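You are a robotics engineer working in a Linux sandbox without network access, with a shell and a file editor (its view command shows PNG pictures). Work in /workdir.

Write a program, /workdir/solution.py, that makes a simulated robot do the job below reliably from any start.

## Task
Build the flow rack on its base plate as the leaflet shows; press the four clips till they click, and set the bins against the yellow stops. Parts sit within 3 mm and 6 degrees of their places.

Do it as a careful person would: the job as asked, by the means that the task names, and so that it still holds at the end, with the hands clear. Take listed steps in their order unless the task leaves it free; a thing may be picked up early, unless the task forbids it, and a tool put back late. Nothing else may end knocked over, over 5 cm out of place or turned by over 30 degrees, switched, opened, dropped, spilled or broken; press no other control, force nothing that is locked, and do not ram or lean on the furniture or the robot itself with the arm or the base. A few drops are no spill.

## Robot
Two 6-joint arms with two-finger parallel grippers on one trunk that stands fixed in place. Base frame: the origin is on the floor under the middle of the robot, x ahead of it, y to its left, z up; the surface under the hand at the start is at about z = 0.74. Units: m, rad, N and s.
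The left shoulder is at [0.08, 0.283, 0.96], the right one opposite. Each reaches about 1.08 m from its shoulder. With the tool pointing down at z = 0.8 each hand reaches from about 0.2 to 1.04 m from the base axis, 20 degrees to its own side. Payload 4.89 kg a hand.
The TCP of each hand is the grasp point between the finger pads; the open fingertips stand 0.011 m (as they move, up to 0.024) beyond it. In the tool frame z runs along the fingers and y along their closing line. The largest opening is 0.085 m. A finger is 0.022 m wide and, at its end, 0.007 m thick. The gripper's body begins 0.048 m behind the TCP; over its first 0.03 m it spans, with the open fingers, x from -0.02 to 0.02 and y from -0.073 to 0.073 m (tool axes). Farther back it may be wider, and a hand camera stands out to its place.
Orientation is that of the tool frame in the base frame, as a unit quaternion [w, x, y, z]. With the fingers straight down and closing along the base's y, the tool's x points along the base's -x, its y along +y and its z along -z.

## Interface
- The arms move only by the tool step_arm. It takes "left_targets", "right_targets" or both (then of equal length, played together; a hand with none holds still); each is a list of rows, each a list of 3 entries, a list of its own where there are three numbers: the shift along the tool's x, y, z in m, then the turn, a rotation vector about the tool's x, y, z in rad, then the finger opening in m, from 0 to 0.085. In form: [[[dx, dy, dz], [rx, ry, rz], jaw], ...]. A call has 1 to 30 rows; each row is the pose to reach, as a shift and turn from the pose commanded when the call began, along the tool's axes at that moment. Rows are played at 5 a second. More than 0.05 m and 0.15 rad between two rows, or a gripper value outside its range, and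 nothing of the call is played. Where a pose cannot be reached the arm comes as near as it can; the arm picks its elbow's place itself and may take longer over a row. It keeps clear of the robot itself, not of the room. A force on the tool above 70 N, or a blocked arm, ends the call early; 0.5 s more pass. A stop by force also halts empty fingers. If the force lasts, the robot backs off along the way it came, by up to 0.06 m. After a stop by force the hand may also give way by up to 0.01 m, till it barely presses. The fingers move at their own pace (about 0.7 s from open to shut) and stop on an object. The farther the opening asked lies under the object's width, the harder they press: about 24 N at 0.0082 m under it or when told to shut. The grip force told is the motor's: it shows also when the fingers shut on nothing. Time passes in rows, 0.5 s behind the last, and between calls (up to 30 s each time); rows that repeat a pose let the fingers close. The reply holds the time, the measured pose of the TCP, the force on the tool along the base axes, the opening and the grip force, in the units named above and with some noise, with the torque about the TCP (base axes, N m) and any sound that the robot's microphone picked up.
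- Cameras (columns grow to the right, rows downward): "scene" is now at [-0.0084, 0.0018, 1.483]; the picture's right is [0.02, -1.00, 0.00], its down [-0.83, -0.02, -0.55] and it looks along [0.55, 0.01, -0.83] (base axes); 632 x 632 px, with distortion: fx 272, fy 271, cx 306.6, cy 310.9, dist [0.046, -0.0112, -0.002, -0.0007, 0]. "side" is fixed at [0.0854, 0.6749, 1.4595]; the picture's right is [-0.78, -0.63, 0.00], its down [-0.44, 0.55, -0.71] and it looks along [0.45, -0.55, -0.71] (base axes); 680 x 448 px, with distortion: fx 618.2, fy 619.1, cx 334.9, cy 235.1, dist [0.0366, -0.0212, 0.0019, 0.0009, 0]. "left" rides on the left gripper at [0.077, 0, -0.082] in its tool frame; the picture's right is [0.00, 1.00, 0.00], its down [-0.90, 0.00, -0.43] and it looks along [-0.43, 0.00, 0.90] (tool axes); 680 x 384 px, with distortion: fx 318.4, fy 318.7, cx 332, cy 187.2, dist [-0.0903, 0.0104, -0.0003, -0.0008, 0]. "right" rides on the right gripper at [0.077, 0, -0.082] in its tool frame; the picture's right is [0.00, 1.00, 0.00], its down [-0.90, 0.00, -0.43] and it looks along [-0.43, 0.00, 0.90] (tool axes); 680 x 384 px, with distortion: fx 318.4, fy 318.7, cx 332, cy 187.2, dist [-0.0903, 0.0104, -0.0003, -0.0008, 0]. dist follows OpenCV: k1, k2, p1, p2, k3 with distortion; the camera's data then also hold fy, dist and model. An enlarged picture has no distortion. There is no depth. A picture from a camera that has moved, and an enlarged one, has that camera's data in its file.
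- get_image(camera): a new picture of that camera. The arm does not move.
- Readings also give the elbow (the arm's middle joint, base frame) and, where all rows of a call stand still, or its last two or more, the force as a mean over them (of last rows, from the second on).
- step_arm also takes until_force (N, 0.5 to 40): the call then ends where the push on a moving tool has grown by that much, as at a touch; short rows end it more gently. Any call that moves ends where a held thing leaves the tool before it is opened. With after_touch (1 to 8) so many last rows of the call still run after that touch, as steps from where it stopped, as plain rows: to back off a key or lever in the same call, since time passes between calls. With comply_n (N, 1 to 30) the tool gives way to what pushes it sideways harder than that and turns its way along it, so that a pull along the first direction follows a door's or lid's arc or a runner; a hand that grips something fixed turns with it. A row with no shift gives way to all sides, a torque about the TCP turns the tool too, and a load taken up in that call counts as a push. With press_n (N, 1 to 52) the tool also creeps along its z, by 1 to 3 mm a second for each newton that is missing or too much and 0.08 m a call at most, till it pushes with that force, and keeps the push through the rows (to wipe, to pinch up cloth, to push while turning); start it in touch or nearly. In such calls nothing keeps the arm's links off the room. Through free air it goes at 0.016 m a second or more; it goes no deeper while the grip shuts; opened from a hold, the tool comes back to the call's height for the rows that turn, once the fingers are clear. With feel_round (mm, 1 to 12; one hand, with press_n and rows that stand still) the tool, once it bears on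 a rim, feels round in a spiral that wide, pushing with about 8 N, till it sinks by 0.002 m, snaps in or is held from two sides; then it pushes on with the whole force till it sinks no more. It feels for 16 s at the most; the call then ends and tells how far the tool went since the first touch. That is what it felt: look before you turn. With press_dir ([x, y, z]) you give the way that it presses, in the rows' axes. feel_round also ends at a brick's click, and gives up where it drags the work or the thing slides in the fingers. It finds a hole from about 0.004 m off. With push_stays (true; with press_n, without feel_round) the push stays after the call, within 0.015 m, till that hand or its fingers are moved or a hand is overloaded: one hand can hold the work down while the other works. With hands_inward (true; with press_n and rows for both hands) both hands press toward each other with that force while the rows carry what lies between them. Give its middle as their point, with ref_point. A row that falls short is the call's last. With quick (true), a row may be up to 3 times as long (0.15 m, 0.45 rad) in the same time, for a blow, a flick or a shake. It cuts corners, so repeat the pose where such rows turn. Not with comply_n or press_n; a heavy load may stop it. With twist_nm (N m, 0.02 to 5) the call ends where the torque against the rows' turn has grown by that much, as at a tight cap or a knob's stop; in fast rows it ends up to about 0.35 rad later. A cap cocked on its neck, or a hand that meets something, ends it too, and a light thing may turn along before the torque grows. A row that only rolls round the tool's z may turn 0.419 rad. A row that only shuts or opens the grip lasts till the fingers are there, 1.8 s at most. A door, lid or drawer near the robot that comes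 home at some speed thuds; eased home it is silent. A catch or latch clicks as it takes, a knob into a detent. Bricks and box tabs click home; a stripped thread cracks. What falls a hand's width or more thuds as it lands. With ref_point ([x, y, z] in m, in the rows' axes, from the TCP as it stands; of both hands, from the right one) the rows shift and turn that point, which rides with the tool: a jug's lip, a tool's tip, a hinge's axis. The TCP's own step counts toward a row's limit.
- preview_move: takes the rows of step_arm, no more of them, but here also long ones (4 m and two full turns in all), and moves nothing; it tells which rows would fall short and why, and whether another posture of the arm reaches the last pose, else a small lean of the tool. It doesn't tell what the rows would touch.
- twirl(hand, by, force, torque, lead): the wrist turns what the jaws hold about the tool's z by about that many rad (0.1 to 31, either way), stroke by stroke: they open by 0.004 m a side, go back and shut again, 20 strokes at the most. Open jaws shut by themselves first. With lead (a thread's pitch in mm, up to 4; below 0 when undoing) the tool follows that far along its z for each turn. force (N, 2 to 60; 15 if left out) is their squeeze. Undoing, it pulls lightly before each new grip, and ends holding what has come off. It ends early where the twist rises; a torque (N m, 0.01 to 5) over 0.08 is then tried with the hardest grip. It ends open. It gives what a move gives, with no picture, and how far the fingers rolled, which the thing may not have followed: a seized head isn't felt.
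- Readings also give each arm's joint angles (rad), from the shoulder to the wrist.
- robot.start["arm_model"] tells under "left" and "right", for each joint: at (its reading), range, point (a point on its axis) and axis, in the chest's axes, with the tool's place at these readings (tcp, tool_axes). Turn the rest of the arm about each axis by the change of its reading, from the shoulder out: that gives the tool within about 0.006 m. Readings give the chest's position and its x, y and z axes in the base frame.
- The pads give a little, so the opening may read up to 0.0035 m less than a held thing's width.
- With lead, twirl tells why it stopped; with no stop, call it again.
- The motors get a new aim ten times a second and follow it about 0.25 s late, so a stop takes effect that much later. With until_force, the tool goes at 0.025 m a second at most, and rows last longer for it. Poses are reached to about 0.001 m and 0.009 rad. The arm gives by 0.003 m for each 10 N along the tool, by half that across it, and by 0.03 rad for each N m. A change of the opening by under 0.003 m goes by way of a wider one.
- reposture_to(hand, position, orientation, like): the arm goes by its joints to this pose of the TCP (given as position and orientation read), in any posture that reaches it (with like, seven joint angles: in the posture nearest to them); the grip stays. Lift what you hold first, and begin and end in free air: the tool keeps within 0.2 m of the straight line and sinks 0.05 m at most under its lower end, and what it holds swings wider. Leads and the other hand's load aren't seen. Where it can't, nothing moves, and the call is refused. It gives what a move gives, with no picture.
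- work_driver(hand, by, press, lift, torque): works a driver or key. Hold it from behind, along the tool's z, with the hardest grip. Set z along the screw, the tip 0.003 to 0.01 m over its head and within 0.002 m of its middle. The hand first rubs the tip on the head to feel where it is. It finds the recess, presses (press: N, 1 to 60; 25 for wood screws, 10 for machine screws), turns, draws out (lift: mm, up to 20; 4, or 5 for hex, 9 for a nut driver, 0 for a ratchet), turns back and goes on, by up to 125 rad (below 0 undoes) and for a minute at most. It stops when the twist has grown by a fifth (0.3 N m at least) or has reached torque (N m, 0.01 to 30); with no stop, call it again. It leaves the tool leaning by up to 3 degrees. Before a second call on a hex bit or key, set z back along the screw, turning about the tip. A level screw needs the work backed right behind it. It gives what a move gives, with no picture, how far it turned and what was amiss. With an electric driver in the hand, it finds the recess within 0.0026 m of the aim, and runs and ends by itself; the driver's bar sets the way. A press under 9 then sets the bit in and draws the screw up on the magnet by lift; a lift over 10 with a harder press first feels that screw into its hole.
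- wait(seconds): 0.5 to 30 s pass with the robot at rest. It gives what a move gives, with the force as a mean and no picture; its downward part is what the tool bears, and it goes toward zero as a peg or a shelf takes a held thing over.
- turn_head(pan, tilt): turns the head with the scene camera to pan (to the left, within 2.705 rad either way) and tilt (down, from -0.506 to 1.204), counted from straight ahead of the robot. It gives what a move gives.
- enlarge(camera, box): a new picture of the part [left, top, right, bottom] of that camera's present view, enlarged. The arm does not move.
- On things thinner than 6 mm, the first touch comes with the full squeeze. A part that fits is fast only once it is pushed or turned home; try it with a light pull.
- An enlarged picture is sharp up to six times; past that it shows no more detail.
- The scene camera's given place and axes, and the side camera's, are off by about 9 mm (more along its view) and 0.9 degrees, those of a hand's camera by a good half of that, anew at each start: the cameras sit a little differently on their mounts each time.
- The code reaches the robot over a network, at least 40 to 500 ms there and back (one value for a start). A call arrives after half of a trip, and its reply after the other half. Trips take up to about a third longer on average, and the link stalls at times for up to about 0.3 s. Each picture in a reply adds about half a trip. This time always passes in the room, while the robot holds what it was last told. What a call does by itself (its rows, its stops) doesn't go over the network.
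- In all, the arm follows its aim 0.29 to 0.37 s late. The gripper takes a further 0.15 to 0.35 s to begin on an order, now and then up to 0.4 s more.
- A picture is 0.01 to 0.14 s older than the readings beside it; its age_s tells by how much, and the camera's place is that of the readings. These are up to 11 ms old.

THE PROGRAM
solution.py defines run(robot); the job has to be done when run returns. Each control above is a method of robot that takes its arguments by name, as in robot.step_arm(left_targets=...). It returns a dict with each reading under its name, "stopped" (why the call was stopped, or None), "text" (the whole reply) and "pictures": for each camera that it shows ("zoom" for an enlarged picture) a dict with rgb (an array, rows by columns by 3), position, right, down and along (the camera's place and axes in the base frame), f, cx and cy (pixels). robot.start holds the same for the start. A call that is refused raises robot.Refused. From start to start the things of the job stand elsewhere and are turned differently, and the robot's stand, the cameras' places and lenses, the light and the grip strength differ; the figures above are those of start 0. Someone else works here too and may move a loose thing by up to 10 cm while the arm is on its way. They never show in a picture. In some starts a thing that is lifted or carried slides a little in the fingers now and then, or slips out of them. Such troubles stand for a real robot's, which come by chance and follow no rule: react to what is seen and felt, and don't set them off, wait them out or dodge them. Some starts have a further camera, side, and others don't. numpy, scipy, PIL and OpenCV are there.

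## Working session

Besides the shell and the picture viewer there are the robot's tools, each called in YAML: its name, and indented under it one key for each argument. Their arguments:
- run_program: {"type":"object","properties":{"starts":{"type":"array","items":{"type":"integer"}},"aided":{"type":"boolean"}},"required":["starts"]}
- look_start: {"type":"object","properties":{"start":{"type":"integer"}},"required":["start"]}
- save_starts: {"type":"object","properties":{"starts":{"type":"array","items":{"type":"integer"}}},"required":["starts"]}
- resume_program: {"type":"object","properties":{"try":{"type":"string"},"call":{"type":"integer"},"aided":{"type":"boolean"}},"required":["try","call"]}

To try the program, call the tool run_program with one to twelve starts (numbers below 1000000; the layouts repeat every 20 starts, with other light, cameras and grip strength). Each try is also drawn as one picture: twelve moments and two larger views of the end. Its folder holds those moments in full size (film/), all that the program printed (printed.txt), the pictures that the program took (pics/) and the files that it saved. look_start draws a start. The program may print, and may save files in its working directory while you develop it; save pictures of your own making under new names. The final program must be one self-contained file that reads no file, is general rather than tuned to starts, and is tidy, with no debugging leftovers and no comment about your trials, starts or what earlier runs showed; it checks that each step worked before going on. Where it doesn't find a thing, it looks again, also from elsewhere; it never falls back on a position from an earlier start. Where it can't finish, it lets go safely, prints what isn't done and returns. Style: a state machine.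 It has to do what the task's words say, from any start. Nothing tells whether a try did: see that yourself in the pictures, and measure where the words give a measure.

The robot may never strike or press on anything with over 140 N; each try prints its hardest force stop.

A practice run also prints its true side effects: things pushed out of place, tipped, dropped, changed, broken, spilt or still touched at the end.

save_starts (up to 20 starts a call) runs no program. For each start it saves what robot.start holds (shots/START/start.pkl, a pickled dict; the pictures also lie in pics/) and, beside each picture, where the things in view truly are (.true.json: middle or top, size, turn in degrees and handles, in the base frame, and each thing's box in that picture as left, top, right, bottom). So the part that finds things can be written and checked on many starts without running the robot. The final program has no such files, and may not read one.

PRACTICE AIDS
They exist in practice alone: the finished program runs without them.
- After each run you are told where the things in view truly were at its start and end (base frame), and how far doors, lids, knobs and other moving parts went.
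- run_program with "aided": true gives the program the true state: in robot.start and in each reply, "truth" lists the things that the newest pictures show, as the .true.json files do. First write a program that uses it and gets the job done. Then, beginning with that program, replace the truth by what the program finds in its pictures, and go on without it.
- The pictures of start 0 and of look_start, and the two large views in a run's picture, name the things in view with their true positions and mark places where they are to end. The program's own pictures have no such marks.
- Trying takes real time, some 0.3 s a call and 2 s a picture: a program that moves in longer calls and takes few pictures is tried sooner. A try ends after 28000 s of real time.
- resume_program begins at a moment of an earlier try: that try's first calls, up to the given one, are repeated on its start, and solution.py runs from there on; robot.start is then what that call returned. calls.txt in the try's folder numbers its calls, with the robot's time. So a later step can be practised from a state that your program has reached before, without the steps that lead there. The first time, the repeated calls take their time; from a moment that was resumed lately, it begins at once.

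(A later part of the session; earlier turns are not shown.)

run_program:
  starts: [0,2,3,4,6,7,9,10,12,13,16,18]
  aided: true

```text
start 0: the program ran to its end; ended at 1693 s after 739 calls; force stops 0; side effects: none; picture: runs/009_start0/film.png
truly, at the start (base frame, m): long cream post middle [0.382, -0.1, 0.787], turned -172.0 degrees; black pipe saddle middle [0.314, 0.142, 0.762], turned -69.0 degrees; long cream post middle [0.348, -0.227, 0.787], turned -42.0 degrees; black pipe saddle middle [0.303, -0.019, 0.762], turned -150.0 degrees; short blue post middle [0.38, 0.188, 0.775], turned -172.0 degrees; black pipe saddle middle [0.315, 0.242, 0.762], turned -165.0 degrees; short blue post middle [0.381, -0.03, 0.775], turned -91.0 degrees; black pipe saddle middle [0.307, -0.121, 0.762], turned -66.0 degrees; grey pipe rail middle [0.56, 0.124, 0.762], turned 125.0 degrees; grey pipe rail middle [0.536, -0.1, 0.76], turned 0.0 degrees; white glide track middle [0.539, 0.292, 0.759], turned -94.0 degrees; small red bin middle [0.396, 0.288, 0.761], turned 1.0 degrees; white glide track middle [0.667, -0.184, 0.759], turned 100.0 degrees; small yellow bin middle [0.431, -0.21, 0.761], turned -120.0 degrees; green sign middle [0.306, 0.06, 0.766], turned -90.0 degrees; steel pipe clip middle [0.401, 0.123, 0.753], turned -87.0 degrees
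truly, at the end (base frame, m): long cream post middle [0.611, -0.025, 0.795], turned -153.0 degrees; black pipe saddle middle [0.611, -0.025, 0.845], turned -90.0 degrees; long cream post middle [0.611, 0.145, 0.796], turned -7.0 degrees; black pipe saddle middle [0.481, -0.025, 0.82], turned -90.0 degrees; short blue post middle [0.481, 0.145, 0.783], turned -163.0 degrees; black pipe saddle middle [0.481, 0.145, 0.82], turned -89.0 degrees; short blue post middle [0.481, -0.025, 0.783], turned -88.0 degrees; black pipe saddle middle [0.61, 0.146, 0.845], turned -73.0 degrees; grey pipe rail middle [0.481, 0.059, 0.836], turned 90.0 degrees; grey pipe rail middle [0.648, 0.069, 0.813], turned -61.0 degrees; white glide track middle [0.539, 0.292, 0.759], turned -94.0 degrees; small red bin middle [0.396, 0.288, 0.761], turned 1.0 degrees; white glide track middle [0.667, -0.184, 0.759], turned 100.0 degrees; small yellow bin middle [0.431, -0.21, 0.761], turned -120.0 degrees; green sign middle [0.306, 0.06, 0.766], turned -90.0 degrees; steel pipe clip middle [0.401, 0.123, 0.753], turned -87.0 degrees
ck left): stopped 13 mm above its place
clip (back left): stopped 13 mm above its place
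clip (back left): stopped 12 mm above its place
clip (back left), seat: the part does not go in
clip (back left), carry: stopped in row 13 (right hand): the held thing left the tool; the commanded pose is now the measured one
clip (back left): stopped 13 mm above its place
clip (back left): stopped 13 mm above its place
clip (back left): stopped 12 mm above its place
clip (back left): stopped 14 mm above its place
clip (back left): stopped 14 mm above its place
clip (back left): stopped 14 mm above its place
clip (back left), seat: the part does not go in
clip (back left): stopped 13 mm above its place
clip (back left): stopped 14 mm above its place
clip (back left): stopped 12 mm above its place
clip (back left): stopped 15 mm above its place
clip (back left): stopped 15 mm above its place
clip (back left): stopped 14 mm above its place
clip (back left), seat: the part does not go in
clip (back left): stopped 14 mm above its place
clip (back left): stopped 14 mm above its place
clip (back left): stopped 13 mm above its place
clip (back left): stopped 13 mm above its place
clip (back left): stopped 13 mm above its place
clip (back left): stopped 13 mm above its place
clip (back left), seat: the part does not go in
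clip (back left): stopped 14 mm above its place
clip (back left): stopped 13 mm above its place
clip (back left): stopped 12 mm above its place
clip (back left): stopped 14 mm above its place
clip (back left): stopped 14 mm above its place
clip (back left): stopped 15 mm above its place
clip (back left), seat: the part does not go in
clip (back left): stopped 14 mm above its place
clip (back left): stopped 14 mm above its place
clip (back left): stopped 13 mm above its place
clip (back left): stopped 14 mm above its place
clip (back left): stopped 14 mm above its place
clip (back left): stopped 14 mm above its place
clip (back left), seat: the part does not go in
clip (back left): stopped 13 mm above its place
clip (back left): stopped 12 mm above its place
clip (back left): stopped 12 mm above its place
clip (back left): stopped 11 mm above its place
clip (back left): stopped 12 mm above its place
clip (back left): stopped 13 mm above its place
clip (back left), seat: the part does not go in
Not done: clip (back left), clip (back right), clip (front left), clip (front right), track (left), track (right), yellow bin (right), red bin (left), sign (front slot).

start 2: the program ran to its end; ended at 1048 s after 419 calls; force stops 0; side effects: none; picture: runs/009_start2/film.png
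truly, at the start (base frame, m): long cream post middle [0.5, -0.119, 0.787], turned 31.0 degrees; black pipe saddle middle [0.519, 0.036, 0.762], turned 119.0 degrees; long cream post middle [0.403, 0.012, 0.787], turned 44.0 degrees; black pipe saddle middle [0.594, -0.175, 0.762], turned -56.0 degrees; short blue post middle [0.481, 0.076, 0.775], turned -55.0 degrees; black pipe saddle middle [0.344, 0.086, 0.762], turned -43.0 degrees; short blue post middle [0.595, -0.082, 0.775], turned -28.0 degrees; black pipe saddle middle [0.639, -0.223, 0.762], turned 106.0 degrees; grey pipe rail middle [0.542, 0.216, 0.76], turned 45.0 degrees; grey pipe rail middle [0.716, 0.071, 0.762], turned 107.0 degrees; white glide track middle [0.512, 0.309, 0.759], turned -37.0 degrees; small red bin middle [0.389, 0.169, 0.761], turned 42.0 degrees; white glide track middle [0.877, -0.057, 0.759], turned -33.0 degrees; small yellow bin middle [0.691, -0.137, 0.761], turned 75.0 degrees; green sign middle [0.492, -0.059, 0.766], turned -45.0 degrees; steel pipe clip middle [0.483, -0.003, 0.753], turned -135.0 degrees
truly, at the end (base frame, m): long cream post middle [0.648, 0.216, 0.795], turned 72.0 degrees; black pipe saddle middle [0.556, 0.125, 0.82], turned 135.0 degrees; long cream post middle [0.768, 0.096, 0.795], turned 55.0 degrees; black pipe saddle middle [0.768, 0.096, 0.845], turned -45.0 degrees; short blue post middle [0.676, 0.004, 0.783], turned -58.0 degrees; black pipe saddle middle [0.648, 0.217, 0.845], turned -45.0 degrees; short blue post middle [0.556, 0.125, 0.783], turned -3.0 degrees; black pipe saddle middle [0.676, 0.005, 0.82], turned 135.0 degrees; grey pipe rail middle [0.616, 0.065, 0.836], turned 135.0 degrees; grey pipe rail middle [0.708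, 0.156, 0.861], turned 135.0 degrees; white glide track middle [0.634, 0.134, 0.862], turned -45.0 degrees; small red bin middle [0.594, 0.095, 0.876], turned -45.0 degrees; white glide track middle [0.685, 0.083, 0.862], turned -45.0 degrees; small yellow bin middle [0.646, 0.044, 0.876], turned -45.0 degrees; green sign middle [0.587, 0.036, 0.771], turned 135.0 degrees; steel pipe clip middle [0.556, 0.125, 0.841], turned 135.0 degrees
clip (front right), grasp: the fingers closed to 0 mm
track (right), carry: stopped in row 8 (right hand): the held thing left the tool; the commanded pose is now the measured one
The flow rack is built.

start 3: the program ran to its end; ended at 932 s after 395 calls; force stops 0; side effects: none; picture: runs/009_start3/film.png
truly, at the start (base frame, m): long cream post middle [0.474, -0.004, 0.787], turned -90.0 degrees; black pipe saddle middle [0.427, -0.135, 0.762], turned -43.0 degrees; long cream post middle [0.57, -0.134, 0.787], turned 168.0 degrees; black pipe saddle middle [0.534, -0.288, 0.762], turned 114.0 degrees; short blue post middle [0.481, -0.089, 0.775], turned 116.0 degrees; black pipe saddle middle [0.371, -0.085, 0.762], turned -164.0 degrees; short blue post middle [0.435, -0.202, 0.775], turned 140.0 degrees; black pipe saddle middle [0.663, -0.289, 0.762], turned -8.0 degrees; grey pipe rail middle [0.684, -0.018, 0.762], turned 138.0 degrees; grey pipe rail middle [0.768, -0.151, 0.76], turned 45.0 degrees; white glide track middle [0.504, 0.148, 0.759], turned -51.0 degrees; small red bin middle [0.395, 0.047, 0.761], turned 50.0 degrees; white glide track middle [0.907, -0.13, 0.759], turned -43.0 degrees; small yellow bin middle [0.796, -0.268, 0.761], turned 41.0 degrees; green sign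 middle [0.492, -0.201, 0.766], turned -45.0 degrees; steel pipe clip middle [0.603, -0.243, 0.753], turned 146.0 degrees
truly, at the end (base frame, m): long cream post middle [0.648, 0.075, 0.795], turned -73.0 degrees; black pipe saddle middle [0.556, -0.017, 0.82], turned -45.0 degrees; long cream post middle [0.768, -0.045, 0.795], turned 174.0 degrees; black pipe saddle middle [0.676, -0.137, 0.82], turned 135.0 degrees; short blue post middle [0.556, -0.017, 0.783], turned 126.0 degrees; black pipe saddle middle [0.768, -0.045, 0.845], turned 135.0 degrees; short blue post middle [0.676, -0.137, 0.783], turned 152.0 degrees; black pipe saddle middle [0.647, 0.075, 0.845], turned -45.0 degrees; grey pipe rail middle [0.709, 0.014, 0.861], turned 135.0 degrees; grey pipe rail middle [0.616, -0.077, 0.836], turned 135.0 degrees; white glide track middle [0.633, -0.007, 0.862], turned -45.0 degrees; small red bin middle [0.593, -0.045, 0.876], turned -45.0 degrees; white glide track middle [0.685, -0.058, 0.862], turned -45.0 degrees; small yellow bin middle [0.645, -0.097, 0.876], turned -45.0 degrees; green sign middle [0.588, -0.104, 0.771], turned 135.0 degrees; steel pipe clip middle [0.768, -0.045, 0.866], turned 135.0 degrees
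rail (back): the rail is not where it was
The flow rack is built.

start 4: the program ran to its end; ended at 870 s after 402 calls; force stops 0; side effects: none; picture: runs/009_start4/film.png
truly, at the start (base frame, m): long cream post middle [0.628, -0.224, 0.787], turned -85.0 degrees; black pipe saddle middle [0.443, -0.047, 0.762], turned -36.0 degrees; long cream post middle [0.673, -0.424, 0.787], turned 108.0 degrees; black pipe saddle middle [0.546, -0.275, 0.762], turned -19.0 degrees; short blue post middle [0.503, -0.075, 0.775], turned -179.0 degrees; black pipe saddle middle [0.411, -0.103, 0.762], turned -41.0 degrees; short blue post middle [0.817, -0.311, 0.775], turned -73.0 degrees; black pipe saddle middle [0.601, -0.308, 0.762], turned -39.0 degrees; grey pipe rail middle [0.542, 0.075, 0.76], turned 45.0 degrees; grey pipe rail middle [0.768, -0.151, 0.76], turned 45.0 degrees; white glide track middle [0.525, 0.162, 0.759], turned -39.0 degrees; small red bin middle [0.386, 0.015, 0.761], turned 51.0 degrees; white glide track middle [0.892, -0.173, 0.759], turned 121.0 degrees; small yellow bin middle [0.736, -0.321, 0.761], turned 55.0 degrees; green sign middle [0.492, -0.201, 0.766], turned -45.0 degrees; steel pipe clip middle [0.531, -0.13, 0.753], turned -37.0 degrees
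truly, at the end (base frame, m): long cream post middle [0.768, -0.045, 0.795], turned -78.0 degrees; black pipe saddle middle [0.556, -0.017, 0.82], turned -45.0 degrees; long cream post middle [0.648, 0.075, 0.795], turned 142.0 degrees; black pipe saddle middle [0.648, 0.075, 0.845], turned -45.0 degrees; short blue post middle [0.676, -0.137, 0.783], turned 167.0 degrees; black pipe saddle middle [0.676, -0.137, 0.82], turned -45.0 degrees; short blue post middle [0.556, -0.017, 0.783], turned -40.0 degrees; black pipe saddle middle [0.768, -0.045, 0.845], turned -45.0 degrees; grey pipe rail middle [0.616, -0.077, 0.836], turned 135.0 degrees; grey pipe rail middle [0.708, 0.015, 0.861], turned 135.0 degrees; white glide track middle [0.635, -0.007, 0.862], turned -45.0 degrees; small red bin middle [0.595, -0.047, 0.876], turned -45.0 degrees; white glide track middle [0.686, -0.058, 0.862], turned -45.0 degrees; small yellow bin middle [0.648, -0.098, 0.876], turned -45.0 degrees; green sign middle [0.587, -0.105, 0.771], turned 135.0 degrees; steel pipe clip middle [0.676, -0.137, 0.841], turned -45.0 degrees
saddle (back right), grasp: the fingers closed to 0 mm
The flow rack is built.

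start 6: the simulator could not run this start; take another

start 7: the program ran to its end; ended at 975 s after 417 calls; force stops 0; side effects: none; picture: runs/009_start7/film.png
truly, at the start (base frame, m): long cream post middle [0.474, 0.17, 0.787], turned -41.0 degrees; black pipe saddle middle [0.443, 0.027, 0.762], turned -10.0 degrees; long cream post middle [0.693, -0.077, 0.787], turned -106.0 degrees; black pipe saddle middle [0.574, -0.1, 0.762], turned -172.0 degrees; short blue post middle [0.628, -0.066, 0.775], turned -143.0 degrees; black pipe saddle middle [0.416, 0.093, 0.762], turned -60.0 degrees; short blue post middle [0.486, -0.037, 0.775], turned 75.0 degrees; black pipe saddle middle [0.647, -0.139, 0.762], turned -169.0 degrees; grey pipe rail middle [0.671, 0.202, 0.762], turned 136.0 degrees; grey pipe rail middle [0.803, 0.025, 0.76], turned 45.0 degrees; white glide track middle [0.501, 0.304, 0.759], turned -51.0 degrees; small red bin middle [0.392, 0.2, 0.761], turned 56.0 degrees; white glide track middle [0.874, -0.046, 0.759], turned 121.0 degrees; small yellow bin middle [0.786, -0.164, 0.761], turned 35.0 degrees; green sign middle [0.527, -0.024, 0.766], turned -45.0 degrees; steel pipe clip middle [0.501, 0.072, 0.753], turned -61.0 degrees
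truly, at the end (base frame, m): long cream post middle [0.683, 0.252, 0.796], turned -22.0 degrees; black pipe saddle middle [0.683, 0.251, 0.845], turned -45.0 degrees; long cream post middle [0.803, 0.131, 0.795], turned -99.0 degrees; black pipe saddle middle [0.591, 0.16, 0.82], turned 135.0 degrees; short blue post middle [0.591, 0.16, 0.783], turned -121.0 degrees; black pipe saddle middle [0.803, 0.131, 0.845], turned -45.0 degrees; short blue post middle [0.711, 0.04, 0.783], turned 56.0 degrees; black pipe saddle middle [0.712, 0.04, 0.82], turned 135.0 degrees; grey pipe rail middle [0.743, 0.191, 0.861], turned -45.0 degrees; grey pipe rail middle [0.651, 0.1, 0.836], turned 135.0 degrees; white glide track middle [0.668, 0.17, 0.862], turned -45.0 degrees; small red bin middle [0.628, 0.131, 0.876], turned -45.0 degrees; white glide track middle [0.72, 0.118, 0.862], turned -45.0 degrees; small yellow bin middle [0.681, 0.079, 0.876], turned -45.0 degrees; green sign middle [0.622, 0.072, 0.771], turned 135.0 degrees; steel pipe clip middle [0.683, 0.251, 0.866], turned -45.0 degrees
clip (front right), grasp: the fingers closed to 0 mm
yellow bin (right), carry: stopped in row 12 (right hand): the held thing left the tool; the commanded pose is now the measured one
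The flow rack is built.

start 9: the program ran to its end; ended at 1062 s after 394 calls; force stops 0; side effects: none; picture: runs/009_start9/film.png
truly, at the start (base frame, m): long cream post middle [0.493, 0.096, 0.787], turned -39.0 degrees; black pipe saddle middle [0.494, 0.011, 0.762], turned 92.0 degrees; long cream post middle [0.773, -0.263, 0.787], turned -85.0 degrees; black pipe saddle middle [0.636, -0.124, 0.762], turned -152.0 degrees; short blue post middle [0.55, 0.066, 0.775], turned 14.0 degrees; black pipe saddle middle [0.429, 0.061, 0.762], turned -27.0 degrees; short blue post middle [0.701, -0.082, 0.775], turned 165.0 degrees; black pipe saddle middle [0.701, -0.215, 0.762], turned -52.0 degrees; grey pipe rail middle [0.612, 0.216, 0.76], turned 45.0 degrees; grey pipe rail middle [0.778, 0.044, 0.762], turned 127.0 degrees; white glide track middle [0.545, 0.281, 0.759], turned -45.0 degrees; small red bin middle [0.437, 0.156, 0.761], turned 38.0 degrees; white glide track middle [0.967, -0.04, 0.759], turned -39.0 degrees; small yellow bin middle [0.853, -0.147, 0.761], turned 25.0 degrees; green sign middle [0.563, -0.059, 0.766], turned -45.0 degrees; steel pipe clip middle [0.59, 0.029, 0.753], turned -54.0 degrees
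truly, at the end (base frame, m): long cream post middle [0.719, 0.216, 0.795], turned -20.0 degrees; black pipe saddle middle [0.839, 0.096, 0.845], turned 135.0 degrees; long cream post middle [0.839, 0.096, 0.795], turned 150.0 degrees; black pipe saddle middle [0.627, 0.124, 0.82], turned 135.0 degrees; short blue post middle [0.747, 0.004, 0.783], turned -15.0 degrees; black pipe saddle middle [0.719, 0.216, 0.845], turned -45.0 degrees; short blue post middle [0.627, 0.124, 0.783], turned 170.0 degrees; black pipe saddle middle [0.747, 0.004, 0.82], turned -45.0 degrees; grey pipe rail middle [0.778, 0.156, 0.861], turned 135.0 degrees; grey pipe rail middle [0.688, 0.064, 0.836], turned 135.0 degrees; white glide track middle [0.705, 0.134, 0.862], turned -45.0 degrees; small red bin middle [0.666, 0.095, 0.876], turned -46.0 degrees; white glide track middle [0.756, 0.082, 0.862], turned -45.0 degrees; small yellow bin middle [0.716, 0.043, 0.876], turned -45.0 degrees; green sign middle [0.658, 0.035, 0.771], turned 135.0 degrees; steel pipe clip middle [0.839, 0.096, 0.866], turned -45.0 degrees
red bin (left): stopped 11 mm above its place
The flow rack is built.

start 10: the program ran to its end; ended at 867 s after 391 calls; force stops 0; side effects: none; picture: runs/009_start10/film.png
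truly, at the start (base frame, m): long cream post middle [0.31, 0.074, 0.787], turned 160.0 degrees; black pipe saddle middle [0.44, 0.029, 0.762], turned 109.0 degrees; long cream post middle [0.61, -0.16, 0.787], turned -20.0 degrees; black pipe saddle middle [0.501, -0.18, 0.762], turned 179.0 degrees; short blue post middle [0.558, -0.045, 0.775], turned -117.0 degrees; black pipe saddle middle [0.389, -0.025, 0.762], turned -59.0 degrees; short blue post middle [0.819, -0.164, 0.775], turned 36.0 degrees; black pipe saddle middle [0.585, -0.224, 0.762], turned 130.0 degrees; grey pipe rail middle [0.53, 0.152, 0.754], turned -135.0 degrees; grey pipe rail middle [0.733, -0.045, 0.76], turned 45.0 degrees; white glide track middle [0.51, 0.289, 0.759], turned -51.0 degrees; small red bin middle [0.384, 0.118, 0.761], turned 28.0 degrees; white glide track middle [0.807, -0.074, 0.759], turned -50.0 degrees; small yellow bin middle [0.692, -0.21, 0.761], turned -109.0 degrees; green sign middle [0.457, -0.095, 0.766], turned -45.0 degrees; steel pipe clip middle [0.459, -0.044, 0.753], turned -121.0 degrees
truly, at the end (base frame, m): long cream post middle [0.733, 0.061, 0.795], turned 171.0 degrees; black pipe saddle middle [0.733, 0.061, 0.845], turned 135.0 degrees; long cream post middle [0.613, 0.181, 0.795], turned -4.0 degrees; black pipe saddle middle [0.521, 0.089, 0.82], turned 135.0 degrees; short blue post middle [0.521, 0.089, 0.783], turned -101.0 degrees; black pipe saddle middle [0.612, 0.181, 0.845], turned -45.0 degrees; short blue post middle [0.641, -0.031, 0.783], turned 59.0 degrees; black pipe saddle middle [0.641, -0.031, 0.82], turned 135.0 degrees; grey pipe rail middle [0.583, 0.028, 0.836], turned -45.0 degrees; grey pipe rail middle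 [0.673, 0.12, 0.861], turned 135.0 degrees; white glide track middle [0.649, 0.048, 0.862], turned -45.0 degrees; small red bin middle [0.559, 0.059, 0.876], turned -45.0 degrees; white glide track middle [0.599, 0.098, 0.862], turned -45.0 degrees; small yellow bin middle [0.61, 0.008, 0.876], turned -45.0 degrees; green sign middle [0.552, 0.0, 0.771], turned 135.0 degrees; steel pipe clip middle [0.521, 0.089, 0.841], turned -45.0 degrees
The flow rack is built.

start 12: the simulator could not run this start; take another

start 13: the simulator could not run this start; take another

start 16: the simulator could not run this start; take another

start 18: the simulator could not run this start; take another
```

```bash
cd /workdir; ls runs | grep 009; df -h . | tail -1; grep -h "SLID\|!!" runs/009_start{2,3,4,7,9,10}/log.txt | sed 's/  */ /g; s/, /,/g' | cut -c1-120; echo; grep -n "!!\|SLID\|SEARCH\|SURVEY" runs/009_start0/log.txt | sed 's/  */ /g; s/, /,/g' | cut -c1-120 | head -12; grep -A22 "choose   rail (back)" runs/009_start0/log.txt | grep -v "release\|grasp" | sed 's/  */ /g; s/, /,/g' | cut -c1-160 | head -30
```

```text
009_start0
009_start10
009_start12
009_start13
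009_start16
009_start18
009_start2
009_start3
009_start4
009_start6
009_start7
009_start9
/dev/vda        252G  2.5G   79G   4% /
#245 626+0 c0.4 align inhand SLID [-0.7,0.1,2.3] [0.0,0.7,0.2] s0.83
#274 693+11 c0.0 grasp >!!Halted: the fingers closed to 0 mm w0.0
#327 823+3 c0.1 carry >!!Halted: stopped in row 8 (right hand): the held thing left the tool; the commanded pose is now 
#143 325+9 c0.0 grasp >!!Halted: the fingers closed to 0 mm w0.0
#327 711+0 c0.4 align inhand SLID [1.8,0.1,0.0] [-0.0,-0.7,-0.1] s0.79
#128 320+0 c0.4 align inhand SLID [0.4,0.3,5.8] [-0.0,0.1,0.1] s0.77
#144 356+0 c0.4 align inhand SLID [0.3,0.2,5.1] [0.0,1.6,0.3] s0.79
#272 645+10 c0.0 grasp >!!Halted: the fingers closed to 0 mm w0.2
#342 805+4 c0.0 carry >!!Halted: stopped in row 12 (right hand): the held thing left the tool; the commanded pose is now
#270 748+0 c0.4 align inhand SLID [1.3,-0.5,-1.6] [-0.0,1.0,0.2] s0.71
#246 551+0 c0.6 align inhand SLID [-1.4,-0.3,-0.0] [0.0,-0.7,-0.2] s0.81
#328 726+0 c0.6 align inhand SLID [2.8,0.2,0.5] [0.0,-0.0,0.1] s0.89

32:#111 259+0 c0.5 align inhand SLID [0.8,0.1,11.5] [0.0,0.6,0.8] s0.80
78:#206 504+7 c0.0 grasp >!!Halted: the hand touched something on its way w31.2
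104:#273 671+9 c0.0 seat >!!Halted: the part does not go in off [0.1,0.8,40.7] [0.1,0.1,0.2] F[0.0,-0.4,-0.2] click Fals
107:#279 688+0 c0.4 align inhand SLID [-0.1,0.5,4.2] [-0.0,-0.3,-0.1] s0.81
109:#282 694+5 c0.0 release >SEARCH 
126:#331 800+10 c0.0 seat >!!Halted: the part does not go in off [0.6,0.3,40.1] [0.2,-0.3,-0.4] F[0.4,0.3,0.4] click Fal
131:#340 824+5 c0.0 release >SEARCH 
136:#357 861+4 c0.1 carry >!!Halted: stopped in row 13 (right hand): the held thing left the tool; the commanded pose is
149:#409 978+0 c0.5 align inhand SLID [1.4,0.3,-1.4] [0.1,1.2,-0.9] s0.73
154:#420 998+10 c0.0 seat >!!Halted: the part does not go in off [-0.7,0.4,40.2] [-0.6,0.7,0.0] F[-0.4,0.2,0.9] click Fa
159:#429 1021+5 c0.0 release >SEARCH 
171:#466 1104+0 c0.5 align inhand SLID [1.3,0.7,-2.3] [-0.0,1.4,-1.0] s0.75
#185 445+0 c3.1 choose rail (back) right rail at [536.1,-99.4,759.7] -> rail (back) h0.0 w28 tilt 0/0 gap 6.0/6.0
#187 445+12 c0.1 approach s0.94->0.84 [-0.3,-0.4,0.0]
#193 469+6 c0.1 carry 
#195 476+0 c0.4 align inhand [-0.0,0.0,-0.4] [-0.0,0.0,-0.2] s0.82
#196 476+7 c0.0 seat off [-0.5,-0.2,0.1] [0.2,0.0,0.2] F[-0.9,-0.1,0.7] click False
#200 488+0 c0.2 verify >CHOOSE s0.61 [0.8,0.5,0.0] [0.0,0.0,-0.0]
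#201 488+0 c6.5 choose rail (front) right rail at [560.3,125.0,761.7] -> rail (front) h1.5 w28 tilt 0/0 gap 1.5/6.0
#203 488+16 c0.1 approach s0.68->0.66 [-0.2,-0.4,0.0]
#208 512+4 c0.0 recover 
#209 515+29 c0.5 search >CHOOSE lack [] 
#220 545+0 c6.7 choose rail (front) left rail at [560.1,124.6,761.7] -> rail (front) h0.0 w28 tilt 0/0 gap 1.5/6.0
#222 545+20 c0.2 approach s0.66->0.78 [0.2,0.2,0.0]
#229 576+5 c0.1 carry 
#231 582+0 c0.5 align inhand [0.2,0.1,-1.1] [0.0,-0.1,0.1] s0.84
#232 582+7 c0.0 seat off [-0.1,-0.9,0.0] [-0.0,-0.0,-0.3] F[-0.7,0.1,1.1] click False
#236 594+0 c0.2 verify >CHOOSE s0.87 [0.4,-0.9,0.0] [0.0,0.0,-0.0]
#237 594+0 c0.3 choose clip (back left) left clip at [317.9,-176.4,752.2] -> clip (back left) h0.0 w43 tilt 0/0 gap 6.0/6.0
#239 594+8 c0.1 approach s0.70->0.78 [0.2,-0.4,0.0]
```

```bash
cd /workdir; ls; wc -l src/*.py; cat build.sh; ls runs 2>/dev/null | tail; cat dev/lg.sh
```

```text
build.sh
dev
pics
runs
shots
solution.py
src
start0
  246 src/a_geometry.py
  105 src/b_models.py
  148 src/c_kinds.py
  353 src/d_vision.py
  161 src/e_arm.py
  192 src/f_bench.py
  206 src/g_planner.py
  398 src/h_job.py
   89 src/z_dev.py
 1898 total
#!/bin/bash
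# ./build.sh dev -> with recorder ; ./build.sh -> clean
cd /workdir
if [ "$1" = dev ]; then cat src/[a-z]_*.py > solution.py; else cat src/[a-y]_*.py > solution.py; fi
python3 -c "import ast,sys; ast.parse(open('/workdir/solution.py').read())" && wc -l solution.py
009_start12
009_start13
009_start16
009_start18
009_start2
009_start3
009_start4
009_start6
009_start7
009_start9
#!/bin/bash
# lg.sh run from to : condensed log between call numbers
awk -v a=$2 -v b=$3 '{n=substr($1,2)+0; if(substr($1,1,1)!="#" || (n>=a && n<=b)) print}' /workdir/runs/$1/log.txt | grep -v "release  >VERIFY\|carry    $\|grasp    w" | sed 's/  */ /g; s/, /,/g; s/ c[0-9.]* / /' | cut -c1-${4:-170}
```

```bash
cd /workdir; cat src/a_*.py src/b_*.py
```

```text
"""Builds the flow rack on its base plate, in the leaflet's order.

Every part has a small solid model. The models are fitted to the edges in the cameras' pictures to
find the parts, to see how they sit in the fingers and to check them once they are placed. The same
models keep the hands clear of everything else. A state machine (class Job) runs the work.

Lengths are in metres unless multiplied by MM. A pose is a 4 x 4 matrix. The rack's frame has its
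origin on the table between the four sockets, x toward the tall posts and z up.
"""
import itertools
from collections import Counter
from dataclasses import dataclass, replace
from enum import Enum, auto
from functools import cached_property, lru_cache

import cv2
import numpy as np
from scipy.ndimage import maximum_filter1d
from scipy.optimize import least_squares
from scipy.spatial import ConvexHull
from scipy.spatial.transform import Rotation

MM = 0.001
DEG = np.pi / 180
X, Y, Z = np.eye(3)


# ---------------------------------------------------------------------------------------- geometry

def pose(position=(0, 0, 0), rotvec=(0, 0, 0)):
    matrix = np.eye(4)
    matrix[:3, :3] = cv2.Rodrigues(np.array(rotvec, float))[0]
    matrix[:3, 3] = position
    return matrix


def turn(axis, angle):
    return pose(rotvec=axis * angle)


def inverse(matrix):
    return np.linalg.inv(matrix)


def moved(matrix, points):
    return points @ matrix[:3, :3].T + matrix[:3, 3]


def turned(matrix, vectors):
    return vectors @ matrix[:3, :3].T


def rotvec_of(matrix):
    return Rotation.from_matrix(matrix[:3, :3]).as_rotvec()


def length(vectors):
    return np.linalg.norm(vectors, axis=-1)


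def unit(vectors):
    return vectors / np.maximum(length(vectors), 1e-12)[..., None]


def nudged(matrix, change, axes=np.eye(4)):
    """The pose shifted by change[:3] and turned about its own origin by change[3:], in given axes."""
    result = pose(rotvec=turned(axes, change[3:])) @ matrix
    result[:3, 3] = matrix[:3, 3] + turned(axes, change[:3])
    return result


def shifted(matrix, shift):
    return pose(shift) @ matrix


def apart(first, second):
    """The distance and the angle between two poses."""
    step = inverse(first) @ second
    return length(step[:3, 3]), length(rotvec_of(step))


def wrapped(angle):
    return (angle + np.pi) % (2 * np.pi) - np.pi


def heading_of(matrix):
    return np.arctan2(-matrix[0, 1], matrix[1, 1])


def change_between(start, end):
    return np.append(end[:3, 3] - start[:3, 3], rotvec_of(end @ inverse(start)))


def line(start, end, step):
    """Poses along the straight way from start to end, no more than step apart."""
    change = change_between(start, end)
    count = int(max(length(change[:3]) / step, length(change[3:]) / 0.14)) + 1
    return [nudged(start, change * (k + 1) / count) for k in range(count)]


def thinned(indices, count):
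    """At most count of the indices, evenly spread."""
    if len(indices) <= count:
        return indices
    return indices[np.linspace(0, len(indices) - 1, count).astype(int)]


def box(x, y, z):
    """Corners of a box, from its spans in mm."""
    return np.array(list(itertools.product(x, y, z))) * MM


def prism(outline, half_width):
    """Corners of an outline in x and z (mm), drawn out along y."""
    return np.array([(x, y, z) for x, z in outline for y in (-half_width, half_width)]) * MM


def lathed(outline, sides=24):
    """Corners of a round body about z, from pairs of radius and z in mm."""
    angles = np.arange(sides) * 2 * np.pi / sides
    return np.array([(r * np.cos(a), r * np.sin(a), z) for r, z in outline for a in angles]) * MM


class Shape:
    """A rigid body made of convex solids, each given as its colour and its corners."""

    def __init__(self, solids, spacing=2 * MM):
        self.solids = solids
        self.spacing = spacing
        self.hulls = [ConvexHull(corners) for _, corners in solids]
        planes = [np.unique(hull.equations.round(6), axis=0) for hull in self.hulls]
        self.planes = np.concatenate(planes)
        self.first_planes = np.cumsum([0] + [len(p) for p in planes[:-1]])
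        self.corners = np.concatenate([corners for _, corners in solids])
        self.low, self.high = self.corners.min(0), self.corners.max(0)
        self.radius = length(self.corners).max()

    def distance(self, points):
        """How far each point lies outside the body, at least; below zero inside it."""
        heights = points @ self.planes[:, :3].T + self.planes[:, 3]
        return np.maximum.reduceat(heights, self.first_planes, axis=1).min(1)

    def hides(self, points, eye, swell):
        """Whether the body, grown by swell, lies between each point and the eye."""
        heights = points @ self.planes[:, :3].T + self.planes[:, 3] - swell
        rates = (eye - points) @ self.planes[:, :3].T + 1e-12
        crossing = -heights / rates
        enters = np.maximum.reduceat(np.where(rates < 0, crossing, 0), self.first_planes, axis=1)
        leaves = np.minimum.reduceat(np.where(rates > 0, crossing, 1), self.first_planes, axis=1)
        return (enters < leaves).any(1)

    @cached_property
    def edges(self):
        """Points along the outer edges: places, directions and the normals of the two faces."""
        samples = []
        for hull in self.hulls:
            for face, neighbours in enumerate(hull.neighbors):
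                for corner, other in enumerate(neighbours):
                    first, second = hull.equations[[face, other], :3]
                    if other < face or first @ second > 0.9999:
                        continue
                    a, b = hull.points[np.delete(hull.simplices[face], corner)]
                    count = int(round(length(b - a) / self.spacing))
                    samples += [(a + (b - a) * (k + 0.5) / count, unit(b - a), first, second)
                                for k in range(count)]
        points, directions, first, second = map(np.array, zip(*samples))
        bare = np.ones(len(points), bool)
        for normal, other in ((first, second), (second, first)):
            onward = unit(other - normal * np.sum(normal * other, 1, keepdims=True))
            bare &= self.distance(points + 0.5 * MM * onward) > 0.02 * MM
        return points[bare], directions[bare], first[bare], second[bare]

    @cached_property
    def skin(self):
        """Points spread over the outer faces: places, normals and colours."""
        points, normals, colours = [], [], []
        for (colour, _), hull in zip(self.solids, self.hulls):
            a, b, c = hull.points[hull.simplices].transpose(1, 0, 2)
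            areas = np.cumsum(length(np.cross(b - a, c - a)) / 2)
            count = int(areas[-1] / (1.5 * self.spacing) ** 2) + 1
            faces = np.searchsorted(areas, (np.arange(count) + 0.5) * areas[-1] / count)
            shares = np.outer(np.arange(1, count + 1), (0.7548777, 0.5698403)) % 1
            shares = np.where(shares.sum(1, keepdims=True) > 1, 1 - shares, shares)
            points.append(a[faces] + shares[:, :1] * (b - a)[faces] + shares[:, 1:] * (c - a)[faces])
            normals.append(hull.equations[faces, :3])
            colours += [colour] * count
        points, normals = np.concatenate(points), np.concatenate(normals)
        bare = self.distance(points + 0.2 * MM * normals) > 0
        return points[bare], normals[bare], np.array(colours)[bare]

    @cached_property
    def probes(self):
        """The points that stand for the body when its room is checked."""
        return np.concatenate([self.skin[0], self.edges[0][::2], self.corners])


@dataclass(eq=False)
class Thing:
    """A shape at a pose. Parts of the rack also have a kind."""
    shape: Shape
    pose: np.ndarray
    kind: "Kind" = None
    score: float = 0.0

    @property
    def position(self):
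        return self.pose[:3, 3]

    @property
    def corners(self):
        return moved(self.pose, self.shape.corners)

    @property
    def bottom(self):
        return self.corners[:, 2].min()

    @property
    def top(self):
        return self.corners[:, 2].max()

    def at(self, new_pose):
        return Thing(self.shape, new_pose, self.kind)

    def standing_on(self, height):
        return self.at(shifted(self.pose, (height - self.bottom) * Z))

    def hides(self, points, eye, swell):
        to_local = inverse(self.pose)
        return self.shape.hides(moved(to_local, points), moved(to_local, eye), swell)

    @cached_property
    def bounds(self):
        return self.corners.min(0), self.corners.max(0)

    def clearance(self, others, enough):
        """The least gap to the other things, counted up to enough."""
        gap = enough
        for other in others:
            reach = max(gap, 0)
            if max(*(other.bounds[0] - self.bounds[1]), *(self.bounds[0] - other.bounds[1])) > reach:
                continue
            points = moved(inverse(other.pose) @ self.pose, self.shape.probes)
            near = ((points > other.shape.low - reach) & (points < other.shape.high + reach)).all(1)
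            if near.any():
                gap = min(gap, other.shape.distance(points[near]).min())
        return gap


# ------------------------------------------------------------------------------------------ models

def mirrored(solids, axis):
    """The solids together with their mirror images along the axis."""
    return solids + [(colour, corners * (1 - 2 * axis)) for colour, corners in solids]


def centred(solids, spacing=2 * MM):
    """A part's shape, with its origin in the middle of its bounds."""
    corners = np.concatenate([corners for _, corners in solids])
    middle = (corners.min(0) + corners.max(0)) / 2
    return Shape([(colour, corners - middle) for colour, corners in solids], spacing)


def pipe_shape(colour, size, attitude=np.eye(4)):
    end = size / 2
    cap = [("black", lathed([(14, end - 4), (14, end - 2), (12, end)]))]
    solids = [(colour, lathed([(13.9, 4 - end), (13.9, end - 4)]))] + mirrored(cap, Z)
    return centred([(paint, turned(attitude, corners)) for paint, corners in solids])


def saddle_shape():
    wall = prism([(14.3, 21), (17.8, 21), (17.8, 42.8), (16.9, 44), (14.3, 38.6)], 13)
    shoulder = prism([(17, 20.7), (21.3, 26), (21.3, 30), (17, 30)], 13)
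    cup = lathed([(18, 0), (18, 24)])
    return centred([("black", cup)] + mirrored([("black", wall), ("black", shoulder)], X))


def clip_shape():
    leg = prism([(21.3, 0), (21.3, 19), (19.1, 18), (19.1, 3), (20.6, 0)], 12)
    slant = prism([(21.3, 19), (14.8, 25), (14, 22.8), (19.1, 18)], 12)
    bridge = prism([(14.8, 25), (14, 22.8), (-14, 22.8), (-14.8, 25)], 12)
    return centred([("grey", bridge)] + mirrored([("mirror", leg), ("mirror", slant)], X))


def track_shape():
    fins = [("mirror", box((x, x + 4), (-20, 20), (0, 19))) for x in (-85.8, -50.6, 47.9, 80.5)]
    floor = ("grey", box((-95, 95), (-28, 28), (19, 22)))
    wall = np.concatenate([box((-95, 95), (25, 28), (22, 31)), box((-95, 95), (27, 28), (34,))])
    stop = ("yellow", box((-95, -91), (-25, 25), (22, 38)))
    return centred([floor, stop] + fins + mirrored([("grey", wall)], Y), 3 * MM)


def bin_shape(colour):
    side = prism([(-40, 0), (40, 0), (40, 42), (-22, 42), (-40, 24)], 1.25) + 22.75 * MM * Y
    floor = box((-40, 40), (-24, 24), (0, 3))
    front = box((-40, -37.5), (-24, 24), (0, 24))
    back = box((37.5, 40), (-24, 24), (0, 42))
    return centred([(colour, c) for c in (floor, front, back)] + mirrored([(colour, side)], Y))


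def plate_shape():
    sockets = [("black", lathed([(18.45, 8), (18.45, 33)]) + np.array([x, y, 0]) * MM)
               for x in (-65, 65) for y in (-85, 85)]
    slot = ("black", box((-113.9, -98.2), (-41.9, 41.9), (8, 21)))
    plate = ("grey", box((-117.8, 89.8), (-109.8, 109.8), (0, 8)))
    return Shape([plate, slot] + sockets, 4 * MM)


def stand_shapes():
    """The rails' cradles beside the plate and the sign's holder before it, in the rack's frame."""
    blocks = [("grey", np.concatenate([box(ends, (8, 19), (0, 6)), box(ends, (15.5, 19), (16,))]))
              for ends in ((-88, -76), (56, 68))]
    cradle = [("grey", box((-88, 68), (-19, 19), (0, 3)))] + mirrored(blocks, Y)
    holder = (mirrored([("grey", box((2, 9), (-42, 42), (0, 17)))], X)
              + mirrored([("grey", box((-2, 2), (36, 42), (0, 17)))], Y))
    return [Shape([(colour, corners + shift) for colour, corners in solids], 4 * MM)
            for solids, shift in ((cradle, 0.16 * Y), (cradle, -0.16 * Y), (holder, -0.24 * X))]


def fingertip(jaw):
    """How far the fingertips stand beyond the TCP at this opening."""
    return np.sqrt(0.0575 ** 2 - (jaw / 2 - 0.0057) ** 2) - 0.033


@lru_cache(maxsize=None)
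def gripper_shape(jaw_mm):
    """The gripper with its camera and wrist, in the tool's frame."""
    pad, tip = jaw_mm / 2, fingertip(jaw_mm * MM) / MM
    swing = np.arctan2(tip + 33, pad - 5.7) - np.arctan2(44, 37) - 0.13
    elbow_y, elbow_z = 30.6 + 31.8 * np.cos(swing), -83.5 + 31.8 * np.sin(swing)
    knuckle_y, knuckle_z = 25 + 1.02 * pad, tip - 47 - 0.1 * pad
    root = box((-14, 14), (pad + 1, pad + 14), (tip - 38, tip - 50))
    knuckle = box((-10, 10), (knuckle_y - 6, knuckle_y + 6), (knuckle_z - 5, knuckle_z + 5))
    elbow = box((-10, 10), (elbow_y - 6, elbow_y + 7), (elbow_z - 10, elbow_z + 5))
    finger = [box((-11, 11), (pad, pad + 7), (tip, tip - 38)),
              np.concatenate([box((-7.5, 7.5), (pad + 7, pad + 11), (tip - 6,)),
                              box((-7.5, 7.5), (pad + 7, pad + 13.3), (tip - 11, tip - 38))]),
              np.concatenate([root, knuckle]),
              np.concatenate([knuckle, elbow]),
              np.concatenate([root, box((-20, 20), (7, 20), (-84, -70)),
                              box((-20, 20), (0.7 * pad + 3, 0.7 * pad + 16), (tip - 60,))])]
    body = [np.concatenate([box((-15, 15), (-20, 20), (-48,)), box((-15, 15), (-42, 42), (-75, -97))]),
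            lathed([(38, -96), (40, -200)], 12),
            box((-55, -30), (-16, 16), (-80, -120))]
    camera = [prism([(61, -92), (85, -80), (97, -104), (74, -115)], 16),
              prism([(35, -112), (65, -99), (70, -109), (35, -123)], 8)]
    hand = mirrored([("black", c) for c in finger], Y) + [("black", c) for c in body]
    return Shape(hand, 3 * MM), Shape(hand + [("black", c) for c in camera], 3 * MM)


def gripper(tool_pose, jaw, with_camera=True):
    return Thing(gripper_shape(round(2 * jaw / MM) / 2)[with_camera], tool_pose)
```

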